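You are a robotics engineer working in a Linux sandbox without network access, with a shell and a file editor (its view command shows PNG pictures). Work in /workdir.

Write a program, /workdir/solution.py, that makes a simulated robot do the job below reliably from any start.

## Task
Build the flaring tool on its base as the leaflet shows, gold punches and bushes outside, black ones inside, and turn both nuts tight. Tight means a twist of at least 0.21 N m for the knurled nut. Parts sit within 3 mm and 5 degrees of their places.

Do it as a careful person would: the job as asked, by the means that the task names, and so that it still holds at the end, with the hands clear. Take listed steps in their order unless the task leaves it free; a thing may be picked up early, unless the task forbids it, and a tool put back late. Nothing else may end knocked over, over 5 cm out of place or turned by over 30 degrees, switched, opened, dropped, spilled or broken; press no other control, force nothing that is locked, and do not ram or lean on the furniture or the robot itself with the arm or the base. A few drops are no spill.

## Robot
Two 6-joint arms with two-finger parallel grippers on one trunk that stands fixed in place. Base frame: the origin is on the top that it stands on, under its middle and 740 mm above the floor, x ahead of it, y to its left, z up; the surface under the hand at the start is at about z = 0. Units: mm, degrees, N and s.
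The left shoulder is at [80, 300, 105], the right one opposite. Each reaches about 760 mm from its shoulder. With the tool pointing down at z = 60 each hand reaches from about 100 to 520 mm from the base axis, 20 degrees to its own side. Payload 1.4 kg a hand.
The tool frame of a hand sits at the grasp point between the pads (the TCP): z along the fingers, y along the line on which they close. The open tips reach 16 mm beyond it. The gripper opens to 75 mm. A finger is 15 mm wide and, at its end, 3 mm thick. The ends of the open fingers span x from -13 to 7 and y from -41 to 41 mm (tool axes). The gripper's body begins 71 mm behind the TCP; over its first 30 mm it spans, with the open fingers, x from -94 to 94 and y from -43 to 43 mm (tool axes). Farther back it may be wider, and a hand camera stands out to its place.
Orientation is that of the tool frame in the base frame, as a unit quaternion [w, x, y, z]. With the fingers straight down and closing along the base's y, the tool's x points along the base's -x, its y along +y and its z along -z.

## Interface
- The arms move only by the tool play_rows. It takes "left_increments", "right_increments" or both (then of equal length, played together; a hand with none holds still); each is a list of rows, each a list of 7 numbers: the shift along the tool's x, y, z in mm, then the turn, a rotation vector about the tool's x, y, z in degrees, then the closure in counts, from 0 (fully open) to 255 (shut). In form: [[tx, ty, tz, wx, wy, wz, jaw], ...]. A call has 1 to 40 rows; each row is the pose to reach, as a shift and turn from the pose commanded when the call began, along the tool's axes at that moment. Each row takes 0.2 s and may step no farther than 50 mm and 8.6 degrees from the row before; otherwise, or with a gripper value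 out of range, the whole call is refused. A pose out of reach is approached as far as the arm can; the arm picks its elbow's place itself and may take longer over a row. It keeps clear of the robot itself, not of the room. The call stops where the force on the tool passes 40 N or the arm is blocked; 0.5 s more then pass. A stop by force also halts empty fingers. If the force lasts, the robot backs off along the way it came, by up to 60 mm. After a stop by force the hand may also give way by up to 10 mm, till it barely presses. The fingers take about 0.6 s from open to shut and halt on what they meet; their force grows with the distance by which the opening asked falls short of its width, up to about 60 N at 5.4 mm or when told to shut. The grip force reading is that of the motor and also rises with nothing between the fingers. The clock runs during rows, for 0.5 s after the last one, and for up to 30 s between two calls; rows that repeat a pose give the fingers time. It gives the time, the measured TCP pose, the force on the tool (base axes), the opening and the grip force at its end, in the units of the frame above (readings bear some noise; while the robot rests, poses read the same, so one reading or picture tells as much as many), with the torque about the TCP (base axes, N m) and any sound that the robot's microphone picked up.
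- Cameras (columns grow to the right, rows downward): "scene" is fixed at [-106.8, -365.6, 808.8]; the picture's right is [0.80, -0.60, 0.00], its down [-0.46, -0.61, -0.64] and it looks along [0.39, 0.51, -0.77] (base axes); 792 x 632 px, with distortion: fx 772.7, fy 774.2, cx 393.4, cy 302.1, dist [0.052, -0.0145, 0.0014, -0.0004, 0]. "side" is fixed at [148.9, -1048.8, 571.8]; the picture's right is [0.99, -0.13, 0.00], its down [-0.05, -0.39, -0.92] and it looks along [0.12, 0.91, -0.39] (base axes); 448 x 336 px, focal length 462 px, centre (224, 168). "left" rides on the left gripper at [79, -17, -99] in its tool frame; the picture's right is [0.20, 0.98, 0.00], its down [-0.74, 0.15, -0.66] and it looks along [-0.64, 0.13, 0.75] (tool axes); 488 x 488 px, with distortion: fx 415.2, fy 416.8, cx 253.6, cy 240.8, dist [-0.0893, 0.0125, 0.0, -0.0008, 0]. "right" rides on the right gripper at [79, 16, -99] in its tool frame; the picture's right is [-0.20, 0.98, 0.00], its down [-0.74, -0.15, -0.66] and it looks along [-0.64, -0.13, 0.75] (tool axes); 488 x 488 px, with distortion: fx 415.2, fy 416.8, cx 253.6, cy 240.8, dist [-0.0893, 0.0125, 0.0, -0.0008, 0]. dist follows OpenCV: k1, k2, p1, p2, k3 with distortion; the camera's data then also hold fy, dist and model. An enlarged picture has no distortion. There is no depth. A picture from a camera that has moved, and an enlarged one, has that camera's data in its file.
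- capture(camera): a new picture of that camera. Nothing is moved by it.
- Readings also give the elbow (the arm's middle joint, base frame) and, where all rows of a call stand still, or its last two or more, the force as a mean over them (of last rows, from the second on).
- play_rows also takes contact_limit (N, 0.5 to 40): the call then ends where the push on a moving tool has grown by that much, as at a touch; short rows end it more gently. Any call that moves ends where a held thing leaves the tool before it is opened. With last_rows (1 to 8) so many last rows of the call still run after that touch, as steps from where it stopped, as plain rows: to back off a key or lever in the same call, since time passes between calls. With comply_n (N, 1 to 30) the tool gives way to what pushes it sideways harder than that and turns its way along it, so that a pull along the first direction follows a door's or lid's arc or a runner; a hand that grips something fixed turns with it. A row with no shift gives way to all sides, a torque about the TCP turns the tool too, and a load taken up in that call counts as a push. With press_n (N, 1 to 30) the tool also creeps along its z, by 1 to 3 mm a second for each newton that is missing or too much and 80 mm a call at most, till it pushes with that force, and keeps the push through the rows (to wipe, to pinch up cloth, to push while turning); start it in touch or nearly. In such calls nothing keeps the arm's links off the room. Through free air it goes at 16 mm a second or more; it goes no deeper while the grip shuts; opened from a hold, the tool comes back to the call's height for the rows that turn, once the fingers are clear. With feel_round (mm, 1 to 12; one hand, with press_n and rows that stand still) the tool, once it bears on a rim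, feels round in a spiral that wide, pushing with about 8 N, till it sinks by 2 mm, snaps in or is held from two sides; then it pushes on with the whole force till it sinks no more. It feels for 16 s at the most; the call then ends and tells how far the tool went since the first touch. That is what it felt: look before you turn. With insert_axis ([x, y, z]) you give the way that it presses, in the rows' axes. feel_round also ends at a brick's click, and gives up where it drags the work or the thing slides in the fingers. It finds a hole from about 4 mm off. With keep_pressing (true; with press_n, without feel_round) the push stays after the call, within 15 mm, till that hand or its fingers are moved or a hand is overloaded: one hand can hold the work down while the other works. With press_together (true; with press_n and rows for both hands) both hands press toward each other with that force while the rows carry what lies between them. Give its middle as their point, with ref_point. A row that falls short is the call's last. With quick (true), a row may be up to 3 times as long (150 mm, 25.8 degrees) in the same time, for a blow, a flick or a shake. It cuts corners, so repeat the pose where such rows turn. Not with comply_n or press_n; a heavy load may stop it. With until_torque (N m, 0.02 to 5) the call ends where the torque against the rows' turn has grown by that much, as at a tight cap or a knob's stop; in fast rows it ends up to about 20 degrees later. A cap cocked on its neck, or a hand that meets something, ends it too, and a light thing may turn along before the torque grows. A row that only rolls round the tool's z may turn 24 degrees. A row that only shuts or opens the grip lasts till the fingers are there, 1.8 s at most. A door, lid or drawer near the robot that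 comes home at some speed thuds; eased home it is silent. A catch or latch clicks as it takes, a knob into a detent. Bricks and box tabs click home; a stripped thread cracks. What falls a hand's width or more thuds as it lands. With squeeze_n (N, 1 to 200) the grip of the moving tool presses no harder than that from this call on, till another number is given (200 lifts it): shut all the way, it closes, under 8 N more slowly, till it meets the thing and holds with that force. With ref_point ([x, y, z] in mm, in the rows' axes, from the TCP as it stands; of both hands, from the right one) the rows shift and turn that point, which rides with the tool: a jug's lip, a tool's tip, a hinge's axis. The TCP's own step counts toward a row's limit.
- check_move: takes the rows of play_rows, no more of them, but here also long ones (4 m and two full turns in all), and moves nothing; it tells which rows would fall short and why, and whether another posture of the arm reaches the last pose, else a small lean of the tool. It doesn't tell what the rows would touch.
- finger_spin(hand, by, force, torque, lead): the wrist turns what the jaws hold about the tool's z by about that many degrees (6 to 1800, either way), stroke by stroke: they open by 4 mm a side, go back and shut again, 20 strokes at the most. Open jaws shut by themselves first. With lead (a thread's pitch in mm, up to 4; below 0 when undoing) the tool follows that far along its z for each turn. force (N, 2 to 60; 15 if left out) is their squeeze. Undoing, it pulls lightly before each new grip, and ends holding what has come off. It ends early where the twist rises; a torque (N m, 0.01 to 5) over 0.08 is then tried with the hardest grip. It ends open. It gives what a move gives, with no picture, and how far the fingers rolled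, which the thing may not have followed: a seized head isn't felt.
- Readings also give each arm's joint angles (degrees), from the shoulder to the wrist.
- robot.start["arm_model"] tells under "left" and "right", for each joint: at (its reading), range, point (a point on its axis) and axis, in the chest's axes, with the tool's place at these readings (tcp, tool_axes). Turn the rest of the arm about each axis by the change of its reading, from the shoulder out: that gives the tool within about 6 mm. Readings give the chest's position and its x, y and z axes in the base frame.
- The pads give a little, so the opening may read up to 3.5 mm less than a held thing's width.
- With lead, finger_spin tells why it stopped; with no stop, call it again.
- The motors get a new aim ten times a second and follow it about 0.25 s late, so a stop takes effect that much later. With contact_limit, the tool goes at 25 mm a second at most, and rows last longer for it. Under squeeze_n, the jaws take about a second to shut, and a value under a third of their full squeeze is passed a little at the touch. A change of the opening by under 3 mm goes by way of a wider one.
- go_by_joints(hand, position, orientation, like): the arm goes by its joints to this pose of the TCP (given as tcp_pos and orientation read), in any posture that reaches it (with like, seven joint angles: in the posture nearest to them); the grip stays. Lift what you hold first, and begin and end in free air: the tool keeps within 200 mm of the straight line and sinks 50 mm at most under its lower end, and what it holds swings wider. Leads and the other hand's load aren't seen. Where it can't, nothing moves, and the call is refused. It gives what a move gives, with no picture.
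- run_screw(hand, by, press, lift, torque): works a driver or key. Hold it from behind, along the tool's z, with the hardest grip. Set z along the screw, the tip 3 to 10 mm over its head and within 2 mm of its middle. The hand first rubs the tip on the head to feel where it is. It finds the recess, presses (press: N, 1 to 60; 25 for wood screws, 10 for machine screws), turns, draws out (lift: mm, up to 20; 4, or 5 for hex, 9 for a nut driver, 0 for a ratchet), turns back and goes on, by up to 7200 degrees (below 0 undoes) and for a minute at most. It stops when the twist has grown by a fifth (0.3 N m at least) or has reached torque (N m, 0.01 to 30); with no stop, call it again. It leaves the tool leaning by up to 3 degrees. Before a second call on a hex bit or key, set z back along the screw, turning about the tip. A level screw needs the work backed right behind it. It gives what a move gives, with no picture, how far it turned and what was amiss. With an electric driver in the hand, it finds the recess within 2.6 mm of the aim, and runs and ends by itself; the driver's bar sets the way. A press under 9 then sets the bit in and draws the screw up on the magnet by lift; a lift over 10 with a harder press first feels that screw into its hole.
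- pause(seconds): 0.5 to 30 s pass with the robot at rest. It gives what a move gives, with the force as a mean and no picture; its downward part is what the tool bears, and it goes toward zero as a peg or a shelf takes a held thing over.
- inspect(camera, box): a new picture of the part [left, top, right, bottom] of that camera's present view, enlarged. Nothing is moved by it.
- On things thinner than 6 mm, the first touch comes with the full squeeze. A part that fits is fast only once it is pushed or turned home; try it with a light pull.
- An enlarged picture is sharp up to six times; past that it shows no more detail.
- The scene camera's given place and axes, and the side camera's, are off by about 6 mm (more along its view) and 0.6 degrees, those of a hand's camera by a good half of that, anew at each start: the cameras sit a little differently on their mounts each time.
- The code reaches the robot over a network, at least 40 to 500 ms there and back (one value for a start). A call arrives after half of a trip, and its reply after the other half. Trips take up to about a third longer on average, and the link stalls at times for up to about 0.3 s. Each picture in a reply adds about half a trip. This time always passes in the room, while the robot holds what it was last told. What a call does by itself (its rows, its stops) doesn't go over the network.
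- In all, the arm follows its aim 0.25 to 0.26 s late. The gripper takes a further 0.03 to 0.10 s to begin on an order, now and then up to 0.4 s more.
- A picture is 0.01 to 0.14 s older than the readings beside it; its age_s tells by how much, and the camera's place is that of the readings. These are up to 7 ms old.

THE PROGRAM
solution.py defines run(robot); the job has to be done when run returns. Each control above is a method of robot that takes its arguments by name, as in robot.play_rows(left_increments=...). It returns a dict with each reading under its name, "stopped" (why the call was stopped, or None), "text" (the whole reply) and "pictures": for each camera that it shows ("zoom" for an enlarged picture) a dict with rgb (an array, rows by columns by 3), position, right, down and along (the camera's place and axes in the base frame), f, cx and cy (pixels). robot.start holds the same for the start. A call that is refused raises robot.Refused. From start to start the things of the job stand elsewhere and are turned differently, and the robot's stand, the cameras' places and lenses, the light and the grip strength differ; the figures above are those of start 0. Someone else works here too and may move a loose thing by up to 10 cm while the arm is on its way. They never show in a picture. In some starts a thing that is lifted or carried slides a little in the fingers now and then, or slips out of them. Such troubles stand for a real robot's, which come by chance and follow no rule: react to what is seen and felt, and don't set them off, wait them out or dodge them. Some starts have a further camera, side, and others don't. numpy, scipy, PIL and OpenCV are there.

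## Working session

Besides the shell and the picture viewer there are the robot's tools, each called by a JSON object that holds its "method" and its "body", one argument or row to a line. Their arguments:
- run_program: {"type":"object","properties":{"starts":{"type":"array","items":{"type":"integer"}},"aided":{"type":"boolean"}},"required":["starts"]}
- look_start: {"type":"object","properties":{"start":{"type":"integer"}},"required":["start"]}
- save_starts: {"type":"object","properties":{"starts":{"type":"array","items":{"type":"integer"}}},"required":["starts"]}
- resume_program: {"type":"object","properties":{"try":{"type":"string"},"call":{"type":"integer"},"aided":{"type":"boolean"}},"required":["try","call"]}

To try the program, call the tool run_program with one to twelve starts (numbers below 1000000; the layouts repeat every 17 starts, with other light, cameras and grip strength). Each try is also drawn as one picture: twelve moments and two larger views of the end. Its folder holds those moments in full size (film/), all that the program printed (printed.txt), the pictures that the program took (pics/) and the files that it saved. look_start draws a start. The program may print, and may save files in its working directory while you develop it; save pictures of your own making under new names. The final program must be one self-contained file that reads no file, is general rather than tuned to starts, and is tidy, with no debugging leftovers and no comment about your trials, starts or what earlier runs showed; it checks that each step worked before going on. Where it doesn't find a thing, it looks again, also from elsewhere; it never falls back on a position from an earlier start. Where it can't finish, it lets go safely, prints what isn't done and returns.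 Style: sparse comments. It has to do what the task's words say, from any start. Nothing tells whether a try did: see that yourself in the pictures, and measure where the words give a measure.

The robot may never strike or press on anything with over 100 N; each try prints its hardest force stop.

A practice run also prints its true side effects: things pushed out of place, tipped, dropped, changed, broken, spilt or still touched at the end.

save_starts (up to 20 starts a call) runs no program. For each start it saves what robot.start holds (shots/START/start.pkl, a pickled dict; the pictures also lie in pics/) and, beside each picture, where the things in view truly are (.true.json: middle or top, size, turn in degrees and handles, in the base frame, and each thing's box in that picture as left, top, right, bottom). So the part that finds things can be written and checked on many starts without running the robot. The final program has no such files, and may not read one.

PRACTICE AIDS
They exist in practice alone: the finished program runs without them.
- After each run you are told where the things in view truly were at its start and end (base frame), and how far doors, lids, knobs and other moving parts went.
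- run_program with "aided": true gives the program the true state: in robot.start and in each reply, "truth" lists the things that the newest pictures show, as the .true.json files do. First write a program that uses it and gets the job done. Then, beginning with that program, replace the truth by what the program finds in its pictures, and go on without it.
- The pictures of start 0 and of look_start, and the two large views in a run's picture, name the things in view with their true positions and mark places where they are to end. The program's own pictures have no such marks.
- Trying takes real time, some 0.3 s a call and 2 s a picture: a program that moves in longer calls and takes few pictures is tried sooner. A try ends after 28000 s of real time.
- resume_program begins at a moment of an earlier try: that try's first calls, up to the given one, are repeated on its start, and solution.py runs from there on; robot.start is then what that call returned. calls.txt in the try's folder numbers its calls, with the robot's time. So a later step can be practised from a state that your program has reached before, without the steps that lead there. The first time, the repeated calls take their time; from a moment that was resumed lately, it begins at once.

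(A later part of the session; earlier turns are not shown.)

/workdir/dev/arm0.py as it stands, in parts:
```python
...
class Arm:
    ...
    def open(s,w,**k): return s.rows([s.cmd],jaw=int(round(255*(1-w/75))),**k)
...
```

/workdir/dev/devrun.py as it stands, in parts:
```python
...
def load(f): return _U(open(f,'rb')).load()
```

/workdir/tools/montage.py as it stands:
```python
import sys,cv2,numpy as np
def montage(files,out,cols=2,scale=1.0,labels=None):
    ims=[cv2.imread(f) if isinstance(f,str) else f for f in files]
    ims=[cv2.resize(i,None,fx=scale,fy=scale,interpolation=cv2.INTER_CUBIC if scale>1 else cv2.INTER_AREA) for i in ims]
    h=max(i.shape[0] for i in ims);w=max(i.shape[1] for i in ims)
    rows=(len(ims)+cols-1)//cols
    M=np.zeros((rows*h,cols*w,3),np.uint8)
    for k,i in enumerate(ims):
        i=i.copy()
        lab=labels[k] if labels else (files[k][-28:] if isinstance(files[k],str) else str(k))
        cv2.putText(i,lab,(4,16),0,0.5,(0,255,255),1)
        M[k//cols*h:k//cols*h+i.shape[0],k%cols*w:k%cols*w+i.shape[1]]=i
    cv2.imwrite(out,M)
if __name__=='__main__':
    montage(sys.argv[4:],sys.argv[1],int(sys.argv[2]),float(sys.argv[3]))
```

```bash
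cd /workdir; cat runs/022_start0/log.txt | cut -c1-200; ls runs/022_start0/fits
```

```text
   1    2    go left [ 1.7  1.3 -0.2 -0.4  0.1 -0.3] [3.  3.  3.  0.8 0.8 0.8]
   2    5    go right [ 1.2  0.4  0.   0.1  0.2 -0.3] [3.  3.  3.  0.8 0.8 0.8]
   3    8    go left [ 0.1  0.5 -0.1 -0.1  0.1  0.5] [1.5 1.5 1.6 0.4 0.4 0.4]
   9   16    go left [ 0.6  1.3 -0.2 -0.3 -0.2 -0.3] [1.1 1.2 1.2 0.3 0.3 0.3]
  13   24    go left [-0.4 -0.4  0.5  0.2 -0.1  0.1] [1.  1.  1.  0.3 0.3 0.2]
  17   28    go left [-0.4 -1.7 -1.  -0.  -0.2  0. ] [1.1 0.9 1.2 0.2 0.2 0.2]
  20   33    go left [-0.4 -0.3  0.1 -0.  -0.2  0. ] [0.8 0.8 0.8 0.2 0.2 0.2]
  26   45    go left [-0.7 -0.6  0.1  0.3 -0.2  0.1] [0.7 0.7 0.7 0.2 0.2 0.2]
  30   51    go left [-0.1  1.4 -0.5 -0.3 -0.2  0.3] [0.7 0.7 0.8 0.2 0.2 0.2]
  33   56    go left [-0.4  0.9  0.4 -0.2  0.4 -0.2] [0.6 0.6 0.6 0.2 0.2 0.1]
  35   60    go right [-0.5 -1.8 -1.  -0.1 -0.5 -0.3] [1.5 1.5 1.6 0.4 0.4 0.4]
  42   70    go right [ 0.7 -0.   0.2  0.1 -0.4  0.4] [1.5 1.1 1.5 0.2 0.3 0.2]
  45   74    go right [ 1.4  1.3  0.1 -0.3  0.1 -0.2] [1.2 1.  1.2 0.2 0.3 0.2]
  51   83    go right [-1.2  1.  -1.4 -0.3  0.  -0.2] [0.9 0.8 0.9 0.2 0.2 0.2]
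  54   89    go right [ 0.9 -0.5  0.6  0.1  0.4  0.4] [0.9 0.8 0.9 0.2 0.2 0.1]
  60   94    go right [-0.9  1.1 -0.2 -0.1 -0.  -0. ] [0.7 0.7 0.7 0.1 0.2 0.1]
  66  102    go right [-0.2  0.2 -0.8 -0.2 -0.4 -0.5] [0.7 0.7 0.7 0.1 0.2 0.1]
  69  108    go right [ 1.1  1.7 -1.1 -0.3  0.2 -0.1] [0.7 0.6 0.7 0.1 0.2 0.1]
  69  108 [-0.8  0.6  0.2 -2.7  1.5 -0.3 -0.   0.  -0.1  0.7  4.1 -1.  -0.9 -0.1  0.1 -0.2 -0.  -1.1 -1.2  0.8 -0.1]
  69  108 [-1.3  0.1  0.   0.7 -0.3 -2.2  0.   0.   0.5  1.  -6.1  1.8  6.8 -0.   0.1  0.1 -0.3 -0.3  0.9 -0.6  0.4]
  70  108 == 35 dowel 6.6 left lean 5 at [0. 0. 3.]
  72  114    go left [-0.1  0.1  0.  -0.1 -0.3  0.1] [0.6 0.6 0.7 0.1 0.2 0.1]
  73  114    fit#37 dowel         sup 0.59 n 82 [ 7.9 -4.4  0.   0.1  0.1  0. ] [0.3 0.5 0.7]
  74  117    fit#39 dowel         sup 0.63 n 95 [ 0.  -0.3 -0.   0.   0.1  0. ] [0.2 0.5 0.7]
  78  124   grip 8.8 [ 0.1  0.2  0.1 -0.2 -0.1  0.2] [-0.  -0.2  0.5 -0.2 -0.1  0.2]
  80  126    fit#45 dowel         sup 1.00 n 23 [ 0.3  0.   0.1  0.  -0.1  0. ] [0.5 0.2 0.6]
  80  126   place 2.7260065484195444 0.0 [-51.7  13.2 111.4  55.3  -4.1  99.4]
  82  130    go left [-1.1 -0.2 -0.9  0.1 -0.1 -0.1] [0.6 0.6 0.6 0.1 0.1 0.1]
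  83  130    fit#47 dowel         sup 0.92 n 24 [ 0.1 -0.   0.   0.   0.1  0. ] [0.4 0.2 0.5]
  83  130    fit#47 base          sup 0.82 n 621 [-1.4  0.2  1.8 -0.2  0.1 -0.1] [0.1 0.1 0.2]
  85  132    fit#49 dowel         sup 0.83 n 24 [ 0.   0.  -0.  -0.   0.1 -0. ] [0.4 0.2 0.5]
  86  132    fit#49 base          sup 0.79 n 610 [-1.4 -0.1  1.8 -0.4  0.2 -0.1] [0.1 0.1 0.2]
  91  141   at gate 14 [-0.1 -0.6  0.5]
  92  143   probe [-0.4 -0.   0.9] [-0.4, 0.2, 1.9]
  93  145   home [-0.2 -0.1  0.1] [0.0, -0.1, 1.8]
  94  145    fit#58 dowel         sup 0.83 n 6 [ 0.  0. -0.  0. -0.  0.] [0.6 0.3 0.5]
  94  145    fit#58 base          sup 0.81 n 547 [-1.4 -0.2  1.  -0.5  0.2  0. ] [0.1 0.2 0.2]
  97  149    fit#61 base          sup 0.82 n 612 [-1.7 -0.2  2.1 -0.2  0.1 -0.2] [0.1 0.1 0.2]
  97  149    fit#61 dowel         sup 0.95 n 62 [-0.1  0.1 -0.7  0.   0.  -0. ] [0.2 0.2 0.8]
  97  149 == 61 dowel 5.4 left lean 0 at [-0.  0.  3.]
  99  155    go left [-1.7  0.  -1.2 -0.1  0.   0.4] [0.6 0.6 0.6 0.1 0.1 0.1]
 100  155    fit#63 dowel         sup 0.40 n 82 [ 8.9 -3.2  0.  -0.   0.1  0. ] [0.6 0.6 0.7]
 102  157    fit#65 dowel         sup 0.58 n 95 [ 1.1 -0.  -0.1 -0.  -0.   0. ] [0.5 0.6 0.7]
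 105  165   grip 8.8 [ 0.4  0.5  0.3  0.2 -0.1  0. ] [ 0.2  0.5  0.2  0.2 -0.1  0. ]
 108  168    fit#72 dowel         sup 0.07 n 28 [ 0.  0.  0. -0.  0. -0.] [0.9 0.3 0.7]
 108  168   place 1.8054274104235306 0.0 [-39.3   2.7 122.4  55.8   0.7 -38.2]
 110  172    go left [-1.1 -0.4  0.3 -0.1  0.2  0.5] [0.7 0.6 0.7 0.1 0.1 0.1]
 111  172    fit#74 dowel         sup 0.04 n 27 [ 0.   0.  -0.  -0.   0.1 -0. ] [0.7 0.3 0.5]
 112  172    fit#74 base          sup 0.67 n 799 [-1.3 -0.5  1.   0.2 -0.3 -0.1] [0.1 0.1 0.2]
 114  174    fit#76 dowel         sup 0.19 n 27 [ 0.  0.  0. -0.  0.  0.] [0.7 0.3 0.5]
 114  174    fit#76 base          sup 0.65 n 771 [-1.7 -0.9  1.1  0.2 -0.4 -0.2] [0.1 0.1 0.2]
 116  178   at gate 14 [-0.1 -0.3 -0.3]
 117  180    STOP play_rows 79 stopped in row 5 (left hand): the force on the tool changed by as much as was asked; the commanded pose now lies on the row's line, as far along as the tool got
 117  180   probe [-1.1 -0.4  6.6] [-3.0, 3.1, 0.1]
 119  181    fit#81 dowel         sup 0.07 n 27 [-0.  0. -0. -0. -0.  0.] [0.7 0.3 0.5]
 119  181    fit#81 base          sup 0.60 n 772 [-0.9 -0.   1.   0.3 -0.4  0. ] [0.1 0.1 0.2]
 125  190   at gate 14 [-0.2  0.5 -0.2]
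 126  193    STOP play_rows 88 stopped in row 6 (left hand): the force on the tool changed by as much as was asked; the commanded pose now lies on the row's line, as far along as the tool got
 126  193   probe [ 0.2 -0.2  6.6] [-0.2, 0.4, 1.9]
 129  194    fit#90 dowel         sup 0.19 n 27 [ 0.  0.  0. -0.  0.  0.] [0.7 0.3 0.5]
 129  194    fit#90 base          sup 0.64 n 774 [-1.8 -0.9  1.2  0.2 -0.3 -0.2] [0.1 0.1 0.2]
 135  203   at gate 14 [0.6 0.  0.5]
 137  206    STOP play_rows 97 stopped in row 6 (left hand): the force on the tool changed by as much as was asked; the commanded pose now lies on the row's line, as far along as the tool got
 137  206   probe [-0.2  0.1  6.6] [-1.6, 1.7, 0.8]
 139  207    fit#99 dowel         sup 0.26 n 27 [ 0.  0.  0. -0.  0.  0.] [0.7 0.3 0.5]
 139  207    fit#99 base          sup 0.63 n 767 [-1.6 -0.7  1.3  0.2 -0.3 -0.1] [0.1 0.1 0.2]
 139  207   at gate 14 [-0.1 -0.1 -0.3]
 141  210    STOP play_rows 100 stopped in row 5 (left hand): the force on the tool changed by as much as was asked; the commanded pose now lies on the row's line, as far along as the tool got
 141  210   probe [-0.9  0.4  6.6] [-3.0, 2.4, 1.9]
 141  210 Traceback (most recent call last):
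  File "solution.py", line 19, in run
    pick(b,arm,c[0],s1); r=place(b,arm,seat)
                           ~~~~~^^^^^^^^^^^^
  File "/workdir/src/k_skills.py", line 131, in place
    raise Trouble("the %s does not go in" % thing.shape.name)
d_arm.Trouble: the dowel does not go in

0037.jpg
0039.jpg
0045.jpg
0047.jpg
0049.jpg
0058.jpg
0061.jpg
0063.jpg
0065.jpg
0072.jpg
0074.jpg
0076.jpg
0081.jpg
0090.jpg
0099.jpg
```

```bash
cd /workdir; cat src/g_find.py
```

```text
from f_calib import *


# ---------------------------------------------------------------- finding things

def colour_map(view, colour):
    """Where the picture has this colour, judged against the table's colour in the same camera."""
    if not hasattr(view, "shades"):
        c = np.log((cv2.GaussianBlur(view.rgb.astype(np.float32), (0, 0), 0.9) + 4) / (view.white + 4))
        view.shades = c.mean(2), c[..., 0] - c[..., 1], c[..., 1] - c[..., 2]
    light, red, yellow = view.shades
    if colour == "gold":
        return (yellow > 0.36) & (red > -0.1) & (red < 0.45)
    if colour == "red":
        return (red > 0.28) & (yellow < 0.1)
    if colour == "blue":
        return (yellow < -0.36) & (red + yellow < -0.6) & (light > -1.1)
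    if colour == "black":
        return (light < -0.72) & (yellow < 0.12) & (red < 0.2) & (red + yellow > -0.75)
    if colour == "wood":
        return (red > 0.07) & (red < 0.3) & (yellow > 0.08) & (yellow < 0.45)
    if colour == "steel":
        return (red + 1.5 * yellow - 0.2 * np.maximum(light, 0) < -0.2) & (light > -0.65) & (red + yellow > -0.6)
    table = (abs(red) < 0.09) & (yellow < 0.1) & (yellow - 0.3 * np.maximum(light, 0) > -0.11) & (light > -0.7)
    return table if colour == "table" else ~table & ~colour_map(view, "wood")


def sample(view, image, P):
    """1 where a point falls on the image's set pixels, -1 where not, 0 where it cannot be seen."""
    uv = view.project(P)
    ok = view.shows(uv, 1)
    out = np.zeros(ok.shape, np.float32)
    u, v = np.round(uv[ok]).astype(int).T
    out[ok] = image[v, u] * 2.0 - 1
    return out


def colour_share(views, thing, others=()):
    """How much of what can be seen of a thing has its colour."""
    right = total = 0
    for view in views:
        hulls = [s.corners() for s in thing.solids()]
        if thing.shape is DOWEL and abs(thing.T[2, 2]) > 0.8:
            hulls = [H[H[:, 2] > thing.centre[2]] for H in hulls]
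        v, u = np.nonzero(view.paint(hulls) > view.mask)
        pick = slice(None, None, len(u) // 300 + 1)
        u, v = u[pick], v[pick]
        P = view.eye + view.ray(np.stack([u, v], 1)) * (norm(thing.centre - view.eye) - thing.shape.hi[1])
        seen = colour_map(view, thing.shape.colour)[v, u][~hidden(P, view.eye, others)]
        right, total = right + seen.sum(), total + len(seen)
    return right / max(total, 1)


def slab_guesses(view, shape, z, area, count=3):
    """The level poses, with the underside at z, at which a big thing's top best covers its colour."""
    lo, hi = shape.solids[0].corners().min(0), shape.solids[0].corners().max(0)
    x, y = grid(np.linspace(lo[0] + 5, hi[0] - 5, 10), np.linspace(lo[1] + 5, hi[1] - 5, 5))
    inner = np.stack([x, y, np.full_like(x, hi[2])], 1)
    rim = (abs(x - x.mean()) > np.ptp(x) / 2.01, abs(y) > np.ptp(y) / 2.01)
    outer = np.concatenate([inner[rim[k]] + 15 * np.sign(inner[rim[k]] - inner.mean(0)) * np.eye(3)[k] for k in (0, 1)])
    image = colour_map(view, shape.colour)
    step = hi[1] / 9 + 3
    x, y = grid(np.arange(area[0], area[1], step), np.arange(area[2], area[3], step))
    if shape is LEAFLET:
        outer = apply(inv(LEAFLET_SLANT), [(-14, y, 0) for y in np.linspace(-200, 200, 14)]
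                      + [(x, y, 0) for x in (0, 15, 30) for y in (-240, 240)])
        turns, inner = turn(2, np.arange(-15, 16, 2.5)) @ LEAFLET_SLANT, inner[inner[:, 0] < 180]
    else:
        near = cv2.dilate(image.astype(np.uint8), np.ones((7, 7)))
        ok = np.any([sample(view, near, np.stack([x + dx, y + dy, 0 * x + z + hi[2]], 1)) > 0
                     for dx, dy in ((0, 0), (12, 12), (-12, -12))], 0)
        x, y, turns = x[ok], y[ok], turn(2, np.arange(0, 90 if shape is BOARD else 180, 5))
    at = np.stack([x, y, 0 * x + z], 1)
    score = np.array([sample(view, image, at[:, None] + apply(R, inner)).mean(1)
                      - sample(view, image, at[:, None] + apply(R, outer)).mean(1) for R in turns])
    found = []
    while len(found) < count and score.size and score.max() > 0.5:
        k, i = np.unravel_index(score.argmax(), score.shape)
        found.append(shift(*at[i]) @ turns[k])
        score[:, norm(at - at[i], axis=1) < 35] = -2
    return found


def floor_under(P, supports):
    z = np.zeros(P.shape[:-1])
    for s in supports:
        over = (abs(s.local(P))[..., :2] < s.half[:2]).all(-1)
        z = np.maximum(z, over * (s.T[2, 3] + s.half[2]))
    return z


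def skin(shape, spacing):
    """Points on a shape's edges and barrels."""
    P = [shape.edges[::max(1, round(spacing / shape.pitch)), 0]]
    for x, y, r, z0, z1 in shape.barrels:
        a, z = grid(np.arange(8) * np.pi / 4, np.arange(z0, z1, spacing))
        P.append(np.stack([x + r * np.cos(a), y + r * np.sin(a), z], 1))
    return np.concatenate(P)


def height_above(shape, T, supports):
    P = apply(T, skin(shape, 3))
    return (P[..., 2] - floor_under(P, supports)).min(-1)


def resting_tilts(shape):
    if shape in PUNCH.values():
        return 83, 180
    if shape in BUSH.values():
        return 0, 82, 90, 180
    return 0, 90


def pin_guesses(view, shape, blob, corner, supports):
    """Poses of a turned part whose silhouette best matches a blob, with how well they do."""
    v, u = np.nonzero(blob)
    uv = np.array([u.mean(), v.mean()]) + corner
    middle = (shape.lo + shape.hi) / 2
    levels = {0.0} | {round(float(s.T[2, 3] + s.half[2])) for s in supports
                      if floor_under(view.ground(uv, s.T[2, 3] + s.half[2] + 5), [s]) > 0}
    beside = supports and min(s.distance(view.ground(uv, 15)) for s in supports) < 22
    found = []
    for tilt in resting_tilts(shape) + ((35, 50, 65, 115, 135) if beside and shape.hi[2] > 20 else ()):
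        turns = turn(2, np.arange(0, 360, 15) if tilt % 180 else [0]) @ turn(1, tilt)
        for R, level in itertools.product(turns, levels if tilt in resting_tilts(shape) else [0]):
            hulls = [apply(R, s.corners() - middle) for s in shape.solids]
            low = min(H[:, 2].min() for H in hulls)
            if shape is DOWEL and tilt == 0:
                hulls = [H[H[:, 2] > 0] for H in hulls]
            weight = [s.half[0] * s.half[2] for s in shape.solids]
            lump = np.average([H.mean(0) for H in hulls], 0, weight)
            centre = view.ground(uv, level - low + lump[2]) - lump
            canvas = np.zeros(blob.shape, np.uint8)
            for H in hulls:
                cv2.fillConvexPoly(canvas, cv2.convexHull(np.int32((view.project(H + centre) - corner) * 4)), 1, shift=2)
            overlap = (canvas & blob).sum() / (canvas | blob).sum()
            found.append((overlap - 0.06 * (tilt not in resting_tilts(shape)), shift(*centre) @ R @ shift(*-middle)))
    found.sort(key=lambda f: -f[0])
    return [(overlap, T) for overlap, T in found[:8] if overlap > 0.3 and height_above(shape, T, supports) > -14][:3]


def blobs(view, colour, blank):
    """Patches of one colour, each as a cut-out mask, the cut-out's corner and its area in square mm."""
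    image = np.uint8(colour_map(view, colour) & (blank == 0) & (view.mask == 0))
    image = cv2.morphologyEx(image, cv2.MORPH_CLOSE, np.ones((3, 3)))
    count, labels, stats, centres = cv2.connectedComponentsWithStats(image)
    for k in range(1, count):
        x, y, w, h, pixels = stats[k]
        scale = view.scale(view.ground(centres[k], 10))
        if pixels > 10 and 25 < pixels / scale ** 2 < 1800 and max(w, h) < 60 * scale:
            pad = int(20 * scale)
            blob = np.pad(np.uint8(labels[y:y + h, x:x + w] == k), pad)
            cv2.fillPoly(blob, cv2.findContours(blob, cv2.RETR_EXTERNAL, cv2.CHAIN_APPROX_NONE)[0], 1)
            yield blob, np.array([x - pad, y - pad]), view.ground(centres[k], 10)
```

```bash
cd /workdir; python tools/montage.py /tmp/m.jpg 3 0.75 runs/022_start0/fits/{0037,0045,0049,0063,0065,0072}.jpg
```

```text
(no output)
```

View /tmp/m.jpg

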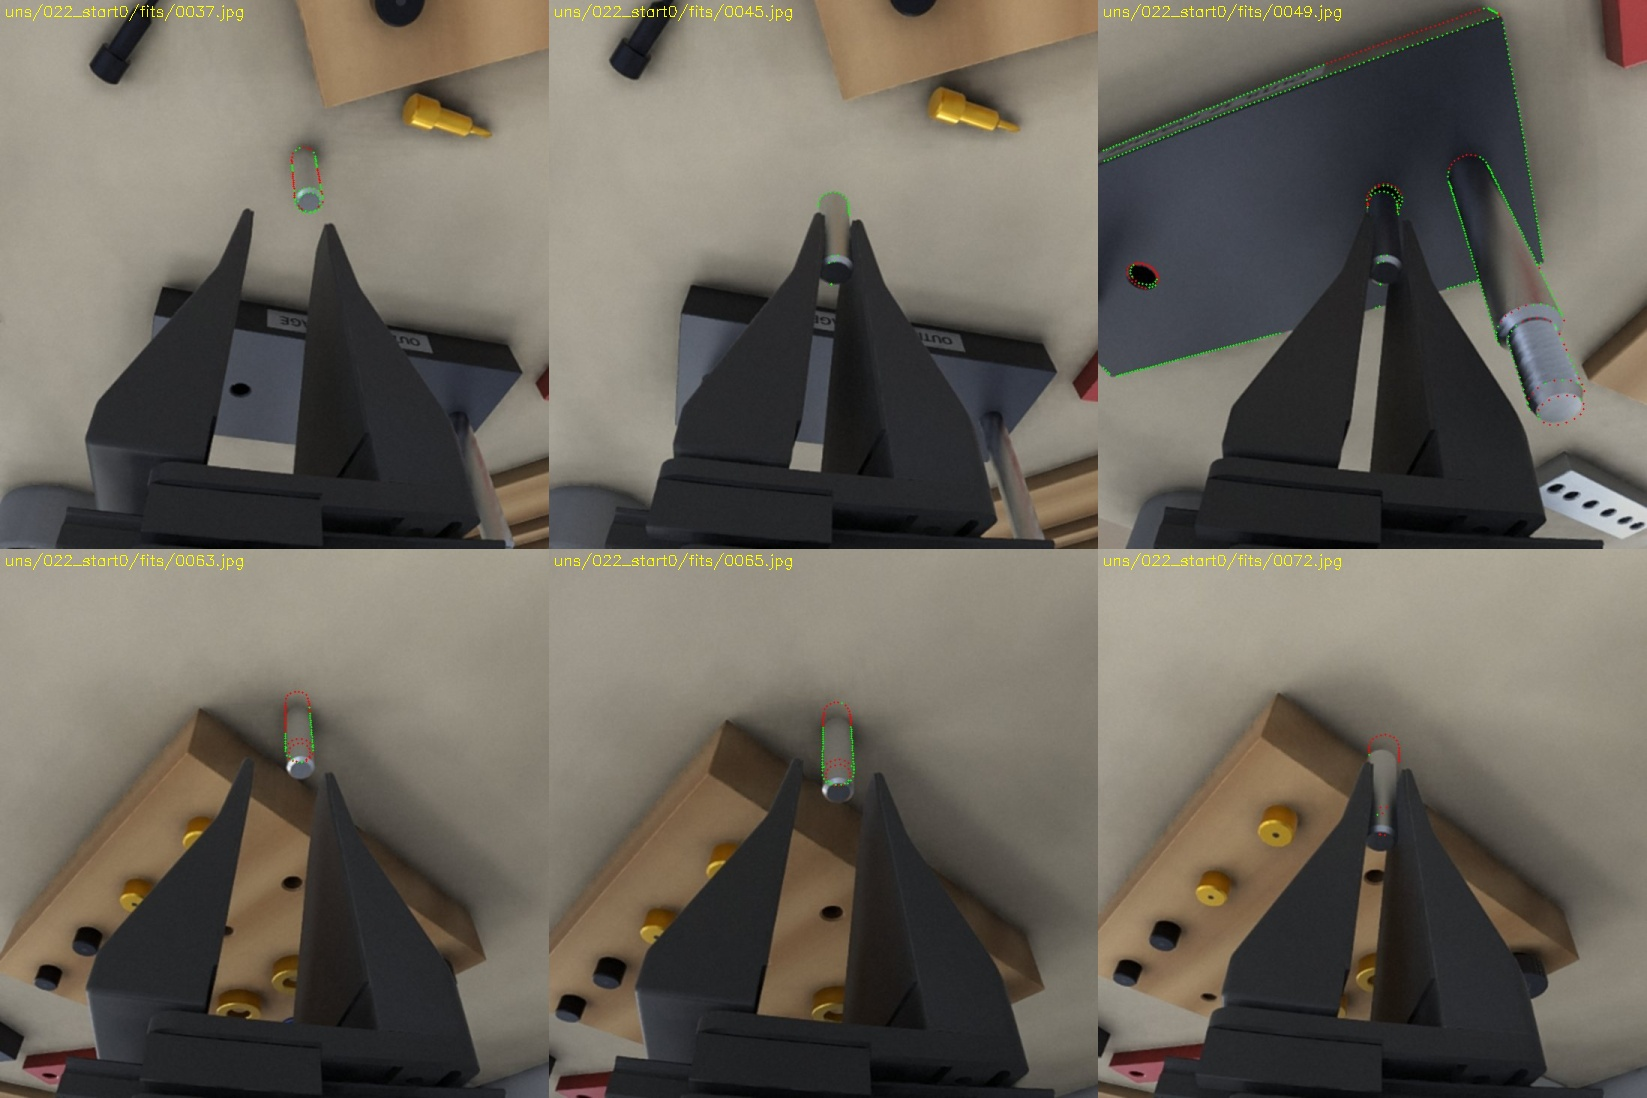

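```bash
cd /workdir; grep -v "   go " runs/022_start14/log.txt | cut -c1-150 | sed 's/stopped in row.*//' | awk 'NR<=2 || /==|grip|gate|probe|home|STOP|TEXT/ || /plate/' | head -150
```

```text
  62   94 [-0.5  0.4  1.1  1.3  0.8  4.   0.   0.   0.2  0.7 -3.5 -0.8  7.4 -0.7 -0.2 -0.4  0.1 -1.1 -0.   1.3 -0.2]
  62   94 [-0.5 -0.1  0.3  2.9 -0.3  0.3 -0.   0.   0.5  0.7 -0.  -1.4 -4.  -0.2  0.2  0.  -0.7 -0.5  0.4 -1.3 -0. ]
  62   94 == 34 dowel 4.5 left lean 0 at [-0.  0.  3.]
  69  108   grip 8.6 [ 0.  -0.4  1.  -0.   0.1  0.1] [-0.9  0.3  0.7 -0.2 -0.1  0.4]
  81  122   at gate 14 [ 0.   0.  -0.2]
  82  124   probe [0.4 0.2 1.1] [-0.3, 0.0, 2.1]
  83  125   home [0.2 0.3 0.7] [0.3, 0.1, 1.1]
  87  128 == 59 dowel 4.7 left lean 0 at [0. 0. 3.]
  93  141   grip 8.6 [-0.2  0.1  0.1 -0.1  0.2 -0.1] [-0.3 -0.7  0.7 -0.1  0.2  0.1]
 107  157   at gate 14 [ 0.7  0.1 -0.1]
 108  159   probe [-0.9  0.4  0.3] [-1.6, 5.0, -0.8]
 109  161   home [-0.7  0.2 -0. ] [0.5, -2.2, 1.2]
 112  164 == 85 die plate 12.7 right lean -10 at [-0.  -0.  10.5]
 117  175    fit#88 die plate     sup 0.91 n 410 [-13.2   0.1  -0.5  -0.3  -0.1  -0.5] [0.2 0.3 0.5]
 118  176    fit#90 die plate     sup 0.82 n 463 [-0.2  0.3 -0.2 -0.1  0.  -0.2] [0.1 0.3 0.4]
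 123  186   grip 39.8 [-0.8  0.3 -0.5  0.  -0.4  0.3] [-0.5 -0.3 -0.6  0.  -0.4  0.3]
 125  188    fit#99 die plate     sup 0.76 n 424 [ 2.1 -0.2 -0.1  0.1  0.6 -0.2] [0.2 0.1 0.3]
 130  194    fit#101 die plate     sup 0.46 n 396 [ 1.3  0.1  0.5 -0.   0.3  0. ] [0.3 0.1 0.4]
 132  196    fit#103 die plate     sup 0.86 n 385 [ 1.   0.1  0.7 -0.1 -1.7  0.1] [0.2 0.1 0.3]
 138  203   at gate 26 [-0.1  0.3 -0.1]
 140  206   probe [ 0.2 -0.1 -1.2] [1.1, 1.3, -3.1]
 141  207   home [ 0.1 -0.6 -1.4] [0.1, 0.2, -2.3]
 142  207    fit#112 die plate     sup 0.87 n 354 [-0.2 -0.   0.2 -0.1 -0.3  0.1] [0.2 0.1 0.3]
 145  211    fit#115 die plate     sup 0.87 n 382 [-0.1  0.1  1.5 -0.3  0.2 -0. ] [0.2 0.1 0.3]
 146  211 == 115 black bush 13.2 left lean 0 at [ 0. -0. 13.]
 154  227   grip 12.5 [ 0.1 -0.1  0.1  0.1  0.1  0.1] [ 0.4  0.   0.7 -0.3 -0.   0.2]
 167  245   at gate 13 [-0.1 -0.8  1. ]
 169  247   probe [0.5 0.1 1.5] [0.5, 1.5, 1.8]
 170  248   home [0.8 0.  0.3] [0.1, -1.0, 2.2]
 176  251 == 142 black bush 14.7 left lean 0 at [ 0.  0. 13.]
 183  266   grip 12.5 [-0.   0.   0.8  0.  -0.2  0.3] [ 0.3  0.   1.1 -0.1 -0.1  0.2]
 195  281   at gate 13 [-1.   1.3 -0.3]
 196  283   probe [-0.   0.4  1.3] [-0.6, -0.1, 1.6]
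 197  284   home [-0.3  0.4  0.2] [-0.5, -0.4, 1.8]
 201  288 == 168 gold bush 8.3 left lean 0 at [ 0.  0. 11.]
 209  301   grip 12.5 [-0.2 -0.2  0.3 -0.1 -0.1 -0.1] [0.3 0.6 0.8 0.  0.  0.1]
 222  318   at gate 13 [-0.5 -0.1 -0.2]
 224  320   probe [0.6 0.2 1.7] [0.9, 0.9, 1.7]
 225  321   home [0.6 0.  0.6] [-0.3, 1.0, 1.4]
 230  325 == 191 gold bush 13.1 left lean 0 at [-0.  0. 13.]
 238  338   grip 12.5 [ 0.2  0.6 -0.3 -0.2  0.1  0.3] [ 0.6  0.1  0.7 -0.2 -0.   0.1]
 247  349   at gate 13 [ 0.  -0.  -0.7]
 249  351   probe [0.  0.2 1.7] [-0.6, -0.3, 1.1]
 251  353   home [-0.2  0.8  1.3] [0.1, -0.4, 5.9]
 256  356 == 213 collar 16.9 left lean 15 at [-0.  0. 13.]
 267  372   grip 26.9 [-0.5  0.3  0.6  0.  -0.1  0.1] [ 0.2 -0.   0.4 -0.1 -0.  -0. ]
 281  391   at gate 97 [ 0.1  1.3 -0.9]
 282  393   probe [0.3 0.1 0.9] [-0.2, 0.8, 0.9]
 284  395   at gate 79 [-0.   0.1 -0.7]
 285  397   probe [-0.3  0.1  0.9] [-0.3, 0.2, 0.7]
 290  401   home [-0.7  1.1  0.7] [-0.4, -0.1, 3.9]
 298  406 == 243 collar 20.9 left lean 15 at [ 0.  0. 13.]
 306  421   grip 25.9 [-0.6 -0.1 -0.  -0.2 -0.3 -0. ] [-0.6  0.4  0.1  0.1 -0.2  0.1]
 321  439   at gate 97 [ 0.5  0.6 -0.2]
 323  441   probe [0.2 0.6 1.3] [1.0, 0.5, 1.4]
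 324  443   at gate 79 [-0.  -0.1 -0.1]
 326  445   probe [0.2 0.2 0.8] [-0.1, 0.2, 1.7]
 332  449   home [-0.1  0.9 -0.3] [-0.8, 0.9, 1.7]
 338  453 == 272 spring 7.0 left lean -20 at [-0. -0.  3.]
 345  466   grip 23.8 [-0.4 -0.1 -0.2  0.1  0.  -0.2] [-0.  -0.3  0.2 -0.1 -0.1 -0. ]
 360  481   at gate 87 [0.3 0.4 0.3]
 363  482   probe [-0.4  0.2 -0.6] [2.7, -3.1, 2.3]
 372  490   at gate 69 [-0.   0.  -0.3]
 374  491   probe [-0.5  0.3  0.2] [0.9, -0.3, 1.9]
 379  494    STOP play_rows 301 
 379  494   home [-0.5  0.5 22.5] [-2.9, 1.9, -0.4]
 384  499 == 305 spring 7.0 left lean -20 at [-0. -0.  3.]
 392  514   grip 23.8 [-1.4  0.4  0.4  0.1 -0.2 -0.1] [-1.6  0.4  0.3  0.1 -0.2 -0.1]
 405  530   at gate 87 [-0.1 -0.7  0.8]
 406  532   probe [ 0.2  1.4 -1.5] [0.7, -2.5, 2.0]
 410  538   at gate 69 [ 0.1 -0.2 -0.6]
 412  540   probe [ 0.9  0.4 -0.8] [0.0, -1.6, 2.1]
 419  543   home [ 0.5  0.7 -0.4] [-0.9, 0.6, 6.0]
 425  548 == 340 punch plate 8.9 right lean -15 at [0. 0. 7.]
 429  558    fit#343 punch plate   sup 0.77 n 401 [-11.1   0.1   1.1  -0.1  -0.2   0.3] [0.2 0.4 0.5]
 431  560    fit#345 punch plate   sup 0.82 n 427 [-0.3 -1.2  1.5 -0.3 -0.3 -0.1] [0.2 0.3 0.3]
 435  567   grip 43.7 [-0.2  0.3  0.8  0.2 -0.  -0. ] [-0.1  0.8  0.8  0.3 -0.1 -0.2]
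 437  569    fit#352 punch plate   sup 0.84 n 356 [ 0.2 -0.3 -0.4 -0.   0.2 -0. ] [0.3 0.1 0.3]
 441  574    fit#354 punch plate   sup 0.78 n 356 [ 0.1  0.  -0.  -0.   0.1 -0. ] [0.3 0.1 0.3]
 444  576    fit#356 punch plate   sup 0.78 n 355 [ 0.1  0.  -0.  -0.  -0.  -0. ] [0.3 0.1 0.3]
 451  583   at gate 49 [0.6 0.  0.3]
 453  586   probe [-0.4 -0.2 -2.1] [-2.1, -4.1, -4.2]
 465  594   at gate 31 [0.1 0.3 1.7]
 469  596   probe [ 0.7  1.1 -2.2] [1.0, 2.0, -0.8]
 474  598   home [0.2 0.9 0.5] [-0.2, -5.5, 3.5]
 475  598    fit#373 punch plate   sup 0.84 n 329 [ 0.  -0.  -0.1 -0.   0.3 -0. ] [0.3 0.1 0.3]
 481  602    fit#376 punch plate   sup 0.92 n 398 [-0.   0.2  2.5 -0.2  0.4 -0.2] [0.2 0.1 0.3]
 481  602 == 376 backing plate 10.0 right lean -20 at [-0. -0.  7.]
 484  607    fit#378 backing plate sup 0.59 n 275 [-7.1  3.3  0.1  0.  -0.2  0.4] [0.7 1.5 0.7]
 485  609    fit#380 backing plate sup 0.56 n 274 [ 1.3  2.1  0.1 -0.  -0.1  0.1] [0.9 2.  0.7]
 491  619   grip 43.8 [-1.3  1.  -3.9  0.2 -0.1 -0. ] [-1.6 -0.1 -3.8  0.2 -0.1 -0.3]
 494  621    fit#389 backing plate sup 0.70 n 226 [-0.6 -0.3 -0.5  0.1  0.1  0. ] [0.8 0.1 0.4]
 497  626    fit#391 backing plate sup 0.74 n 228 [-0.4  0.3 -0.3  0.2  1.   0.3] [0.6 0.1 0.3]
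 501  628    fit#393 backing plate sup 0.77 n 226 [-0.1  0.  -0.1 -0.  -0.4 -0. ] [0.6 0.1 0.3]
 510  634   at gate 25 [0.2 0.1 0.2]
 513  636    STOP play_rows 399 
 513  636   probe [-0.9 -0.7  5.9] [-2.3, -5.7, -3.9]
 518  637    fit#401 backing plate sup 0.74 n 225 [-0.1  0.  -0.  -0.   0.2 -0. ] [0.6 0.1 0.3]
 527  645   at gate 25 [ 0.3 -0.2 -0.5]
 531  647    STOP play_rows 408 
 531  647   probe [-0.2 -1.4  6. ] [-1.9, -4.9, -3.1]
 535  648    fit#410 backing plate sup 0.75 n 228 [-0.1 -0.  -0.1 -0.   0.4 -0. ] [0.6 0.1 0.3]
 543  655   at gate 25 [-0.1 -0.   0.4]
 546  657    STOP play_rows 416 
 546  657   probe [-0.9 -0.6  6.1] [-1.9, -6.7, -3.5]
 551  658    fit#418 backing plate sup 0.74 n 228 [-0.1 -0.   0.  -0.  -0.  -0. ] [0.6 0.1 0.3]
 562  666   at gate 25 [-0.6 -0.4 -1.4]
 567  668    STOP play_rows 425 
 567  668   probe [-1.  -0.3  6. ] [1.6, 2.1, 4.1]
d_arm.Trouble: the backing plate does not go in
```

```bash
cd /workdir; grep -v "   go " runs/022_start6/log.txt | cut -c1-150 | sed 's/stopped in row.*//' | awk '/== .* die plate/{f=1} f' | head -32
```

```text
 101  141 == 79 die plate 15.4 right lean -20 at [-14.1  -0.   15.6]
 105  147    fit#82 die plate     sup 0.32 n 433 [ -3.9 -14.1   0.1  -0.1   0.   -1.3] [0.3 0.4 0.5]
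 106  148    fit#84 die plate     sup 0.41 n 504 [ 0.4 -1.3  0.2 -0.1 -0.3 -1.1] [0.2 0.3 0.4]
 109  154   grip 39.8 [-0.2 -0.4  0.4 -0.1  0.1  0.1] [-0.2 -0.2  0.7 -0.3  0.   0.4]
 111  155    fit#90 die plate     sup 0.26 n 375 [ 0.  -0.   0.2 -0.1  0.2 -0.1] [0.3 0.2 0.5]
 111  155   place 4.145693477964601 4.0 [ 55.5  32.   83.1  45.8  -7.8 -20.3]
 116  162    fit#92 die plate     sup 0.29 n 320 [ 0.8 -0.   0.1  0.1 -1.  -0.1] [0.3 0.2 0.3]
 116  162    fit#92 base          sup 0.76 n 362 [ 0.6  0.4  1.1  0.   0.1 -0.1] [0.1 0.3 0.3]
 118  163    fit#94 die plate     sup 0.26 n 317 [ 0.1  0.   0.   0.   0.1 -0. ] [0.4 0.2 0.4]
 118  163    fit#94 base          sup 0.79 n 359 [ 0.2  0.7  1.5  0.2 -0.1 -0.1] [0.1 0.3 0.3]
 123  169   at gate 26 [-1.9 -4.7  0.4]
 125  172   probe [-2.7 -5.6 -0.5] [-1.5, -2.8, -1.0]
 127  173    STOP play_rows 102 
 127  173   home [-3.7 -5.8  8.4] [-2.5, -3.2, -0.9]
 128  173    fit#103 die plate     sup 0.30 n 315 [-0.   0.   0.1  0.   0.6  0. ] [0.4 0.2 0.4]
 128  173    fit#103 base          sup 0.94 n 333 [-1.   1.3  1.5 -0.1  0.1  0. ] [0.1 0.3 0.2]
 131  177    fit#106 base          sup 0.80 n 523 [-0.7  1.3  1.6  0.2 -0.2  0.1] [0.1 0.3 0.2]
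 131  177    fit#106 die plate     sup 0.31 n 435 [-0.4  0.1 16.4 -0.1 -0.1 -0.5] [0.2 0.3 0.3]
 131  177 == 106 black bush 10.6 left lean 0 at [ 0.  0. 11.]
 136  187    fit#109 black bush    sup 0.91 n 74 [ 0.2 -0.2 -0.1 -0.  -0.   0. ] [0.2 0.4 0.7]
 137  188    fit#111 black bush    sup 0.94 n 86 [-0.4 -0.3 -0.2 -0.  -0.   0. ] [0.2 0.5 0.7]
 140  193   grip 12.5 [ 0.3  0.5 -0.3  0.4 -0.2 -0. ] [-0.   0.3  0.3  0.3  0.1  0.2]
 143  195    fit#117 black bush    sup 0.96 n 57 [-0.3 -0.   0.1 -0.1 -0.6 -0. ] [0.4 0.2 0.6]
 143  195   place 3.694598517208186 3.0 [-31.3  19.6  99.4  61.8   0.7 -48.7]
 147  200    fit#119 black bush    sup 0.96 n 57 [-0.   0.  -0.  -0.1  0.2 -0. ] [0.3 0.2 0.4]
 147  200    fit#119 base          sup 0.44 n 1010 [ 0.6  0.3 -0.3 -0.1 -0.3 -0.2] [0.2 0.2 0.3]
 149  202    fit#121 black bush    sup 0.91 n 57 [ 0.   0.   0.  -0.1  0.1 -0. ] [0.3 0.2 0.4]
 150  202    fit#121 base          sup 0.40 n 997 [ 0.3  0.1 -1.2  0.   0.1  0. ] [0.2 0.2 0.3]
 155  208   at gate 13 [-4.3  3.7  2.6]
 157  210   probe [-4.4  4.9 11.6] [3.1, 3.0, 28.9]
 159  212    fit#130 black bush    sup 0.95 n 57 [-0.  -0.   0.1 -0.   0.1 -0. ] [0.3 0.2 0.4]
 159  212    fit#130 base          sup 0.41 n 934 [ 0.5 -0.3 -1.1 -0.   0.2  0.1] [0.2 0.2 0.3]
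```

```bash
cd /workdir; python tools/montage.py /tmp/m.jpg 3 0.7 runs/022_start14/fits/{0378,0389,0393,0376,0356,0301}.jpg 2>/dev/null || (ls runs/022_start14/fits | tail -40 | tr '\n' ' '; python tools/montage.py /tmp/m.jpg 3 0.7 runs/022_start14/fits/{0378,0389,0393,0376,0356,0305}.jpg)
```

```text
0226.jpg 0228.jpg 0240.jpg 0243.jpg 0245.jpg 0247.jpg 0253.jpg 0255.jpg 0257.jpg 0269.jpg 0272.jpg 0274.jpg 0276.jpg 0282.jpg 0284.jpg 0286.jpg 0302.jpg 0305.jpg 0307.jpg 0309.jpg 0318.jpg 0320.jpg 0322.jpg 0337.jpg 0340.jpg 0343.jpg 0345.jpg 0352.jpg 0354.jpg 0356.jpg 0373.jpg 0376.jpg 0378.jpg 0380.jpg 0389.jpg 0391.jpg 0393.jpg 0401.jpg 0410.jpg 0418.jpg 
```

View /tmp/m.jpg

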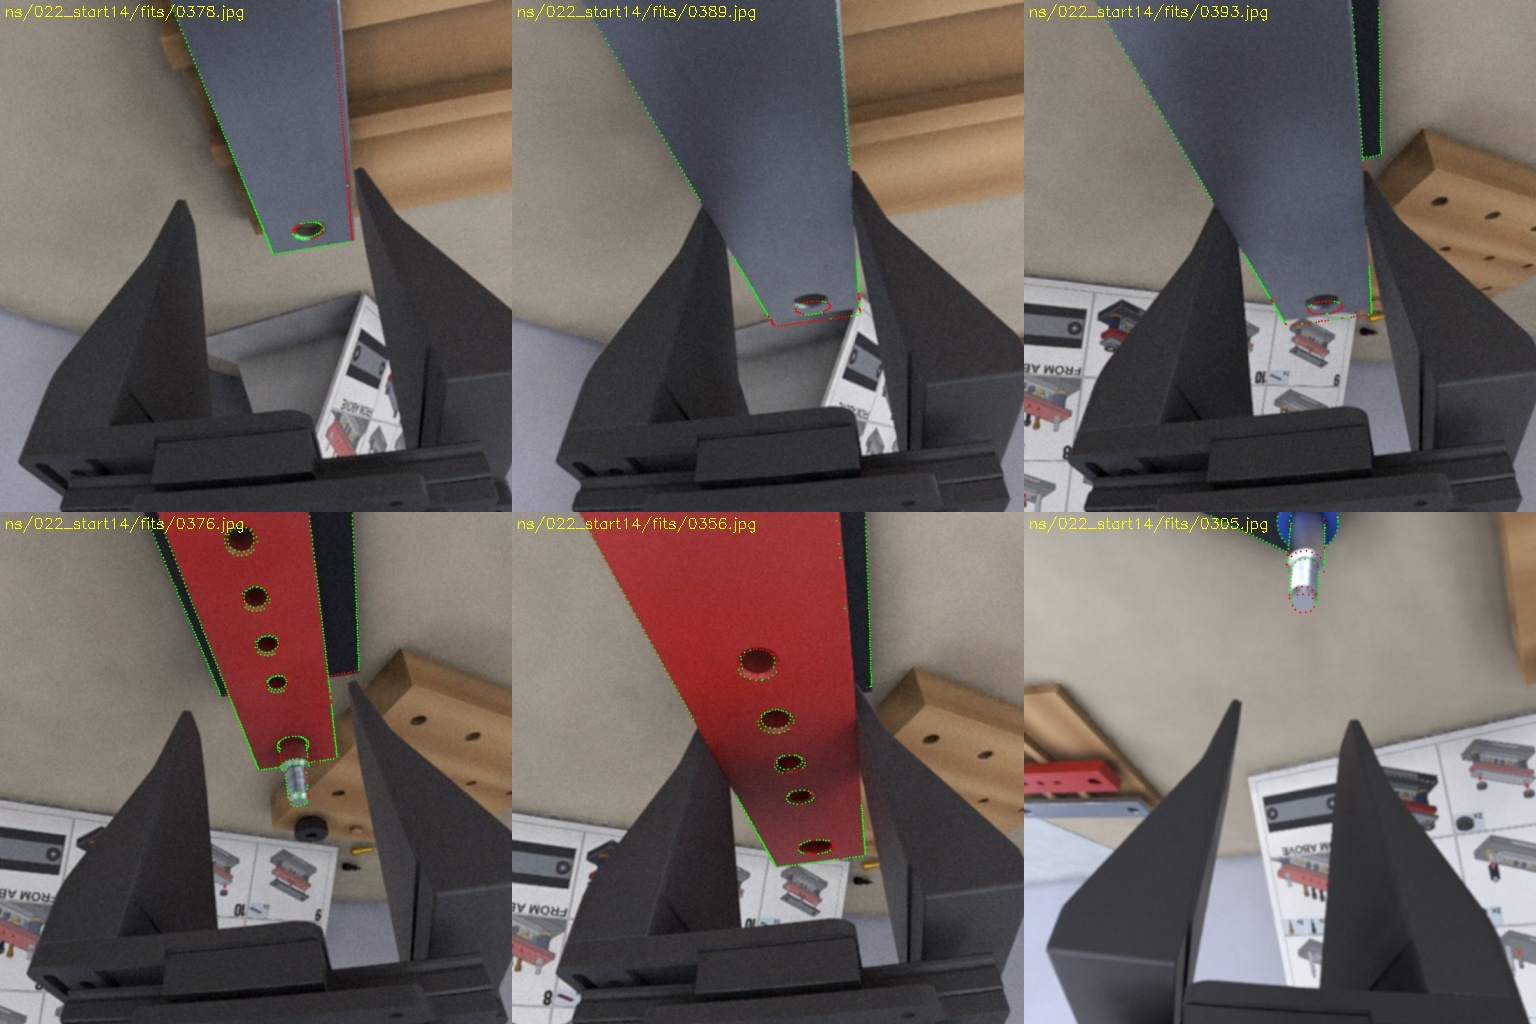

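```bash
cd /workdir; ls runs/022_start0/pics | head -8; ls runs/022_start0/pics | wc -l; sed -n '1,3p;36,40p' runs/022_start0/calls.txt | cut -c1-160; df -h /workdir | tail -1; free -g | head -2; python - <<'E'
import json,glob
for s in (0,9):
    for t in json.load(open(glob.glob(f'/workdir/shots/{s}/pics/*scene.true.json')[0]))['things']:
        if 'bush' in t['name'] or 'collar' in t['name'] or 'spring' in t['name']: continue
        print(s,{k:v for k,v in t.items() if k!='box'})
E
```

```text
000_left.json
000_left.png
000_right.json
000_right.png
000_scene.json
000_scene.png
000_side.json
000_side.png
70
1 2.6 s play_rows
2 5.4 s play_rows
3 8.1 s play_rows
36 114.9 s play_rows
37 115.3 s capture
38 117.2 s play_rows
39 117.7 s capture
40 120.2 s play_rows
/dev/vda        252G  2.5G   79G   4% /
               total        used        free      shared  buff/cache   available
Mem:               3           0           3           0           0           3
0 {'name': 'tool base', 'centre': [255.0, 111.0, 58.0], 'size': [200.0, 90.0, 117.0], 'yaw': 150.0, 'tilt': 0, 'foot_top_z': [0.0, 117.0]}
0 {'name': 'die plate', 'centre': [218.0, -187.0, 7.0], 'size': [120.0, 40.0, 14.0], 'yaw': -87.0, 'tilt': 0, 'foot_top_z': [0.0, 14.0]}
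0 {'name': 'punch plate', 'centre': [448.0, 133.0, 7.0], 'size': [196.0, 44.0, 14.0], 'yaw': -119.0, 'tilt': 0, 'foot_top_z': [0.0, 14.0]}
0 {'name': 'backing plate', 'centre': [509.0, -121.0, 26.0], 'size': [196.0, 44.0, 8.0], 'yaw': -77.0, 'tilt': 0, 'foot_top_z': [22.0, 30.0]}
0 {'name': 'gold punch', 'centre': [554.0, 218.0, 5.0], 'size': [12.0, 12.0, 40.0], 'yaw': -71.0, 'tilt': 83, 'foot_top_z': [-5.0, 14.0]}
0 {'name': 'black punch', 'centre': [231.0, 313.0, 5.0], 'size': [12.0, 12.0, 40.0], 'yaw': -57.0, 'tilt': 83, 'foot_top_z': [-5.0, 14.0]}
0 {'name': 'black punch', 'centre': [549.0, 372.0, 5.0], 'size': [12.0, 12.0, 40.0], 'yaw': 14.0, 'tilt': 83, 'foot_top_z': [-5.0, 14.0]}
0 {'name': 'gold punch', 'centre': [339.0, 246.0, 5.0], 'size': [12.0, 12.0, 40.0], 'yaw': -134.0, 'tilt': 83, 'foot_top_z': [-6.0, 15.0]}
0 {'name': 'dowel pin', 'centre': [277.0, 246.0, 20.0], 'size': [10.0, 10.0, 40.0], 'yaw': -29.0, 'tilt': 0, 'foot_top_z': [0.0, 40.0]}
0 {'name': 'dowel pin', 'centre': [324.0, 510.0, 20.0], 'size': [10.0, 10.0, 40.0], 'yaw': 60.0, 'tilt': 0, 'foot_top_z': [0.0, 40.0]}
9 {'name': 'tool base', 'centre': [387.0, 209.0, 58.0], 'size': [200.0, 90.0, 117.0], 'yaw': -87.0, 'tilt': 0, 'foot_top_z': [0.0, 117.0]}
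9 {'name': 'die plate', 'centre': [240.0, 70.0, 7.0], 'size': [120.0, 40.0, 14.0], 'yaw': -97.0, 'tilt': 0, 'foot_top_z': [0.0, 14.0]}
9 {'name': 'punch plate', 'centre': [230.0, -228.0, 16.0], 'size': [196.0, 44.0, 14.0], 'yaw': 134.0, 'tilt': 6, 'foot_top_z': [0.0, 33.0]}
9 {'name': 'backing plate', 'centre': [458.0, -185.0, 26.0], 'size': [196.0, 44.0, 8.0], 'yaw': -90.0, 'tilt': 0, 'foot_top_z': [22.0, 30.0]}
9 {'name': 'gold punch', 'centre': [380.0, 606.0, 5.0], 'size': [12.0, 12.0, 40.0], 'yaw': 34.0, 'tilt': 83, 'foot_top_z': [-5.0, 14.0]}
9 {'name': 'black punch', 'centre': [263.0, 321.0, 25.0], 'size': [12.0, 12.0, 40.0], 'yaw': 47.0, 'tilt': 1, 'foot_top_z': [5.0, 45.0]}
9 {'name': 'black punch', 'centre': [279.0, 265.0, 5.0], 'size': [12.0, 12.0, 40.0], 'yaw': 118.0, 'tilt': 83, 'foot_top_z': [-5.0, 14.0]}
9 {'name': 'gold punch', 'centre': [204.0, 305.0, 5.0], 'size': [12.0, 12.0, 40.0], 'yaw': -44.0, 'tilt': 83, 'foot_top_z': [-5.0, 14.0]}
9 {'name': 'dowel pin', 'centre': [301.0, 548.0, 20.0], 'size': [10.0, 10.0, 40.0], 'yaw': -93.0, 'tilt': 0, 'foot_top_z': [0.0, 40.0]}
9 {'name': 'dowel pin', 'centre': [497.0, 274.0, 20.0], 'size': [10.0, 10.0, 40.0], 'yaw': -27.0, 'tilt': 0, 'foot_top_z': [0.0, 40.0]}
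```

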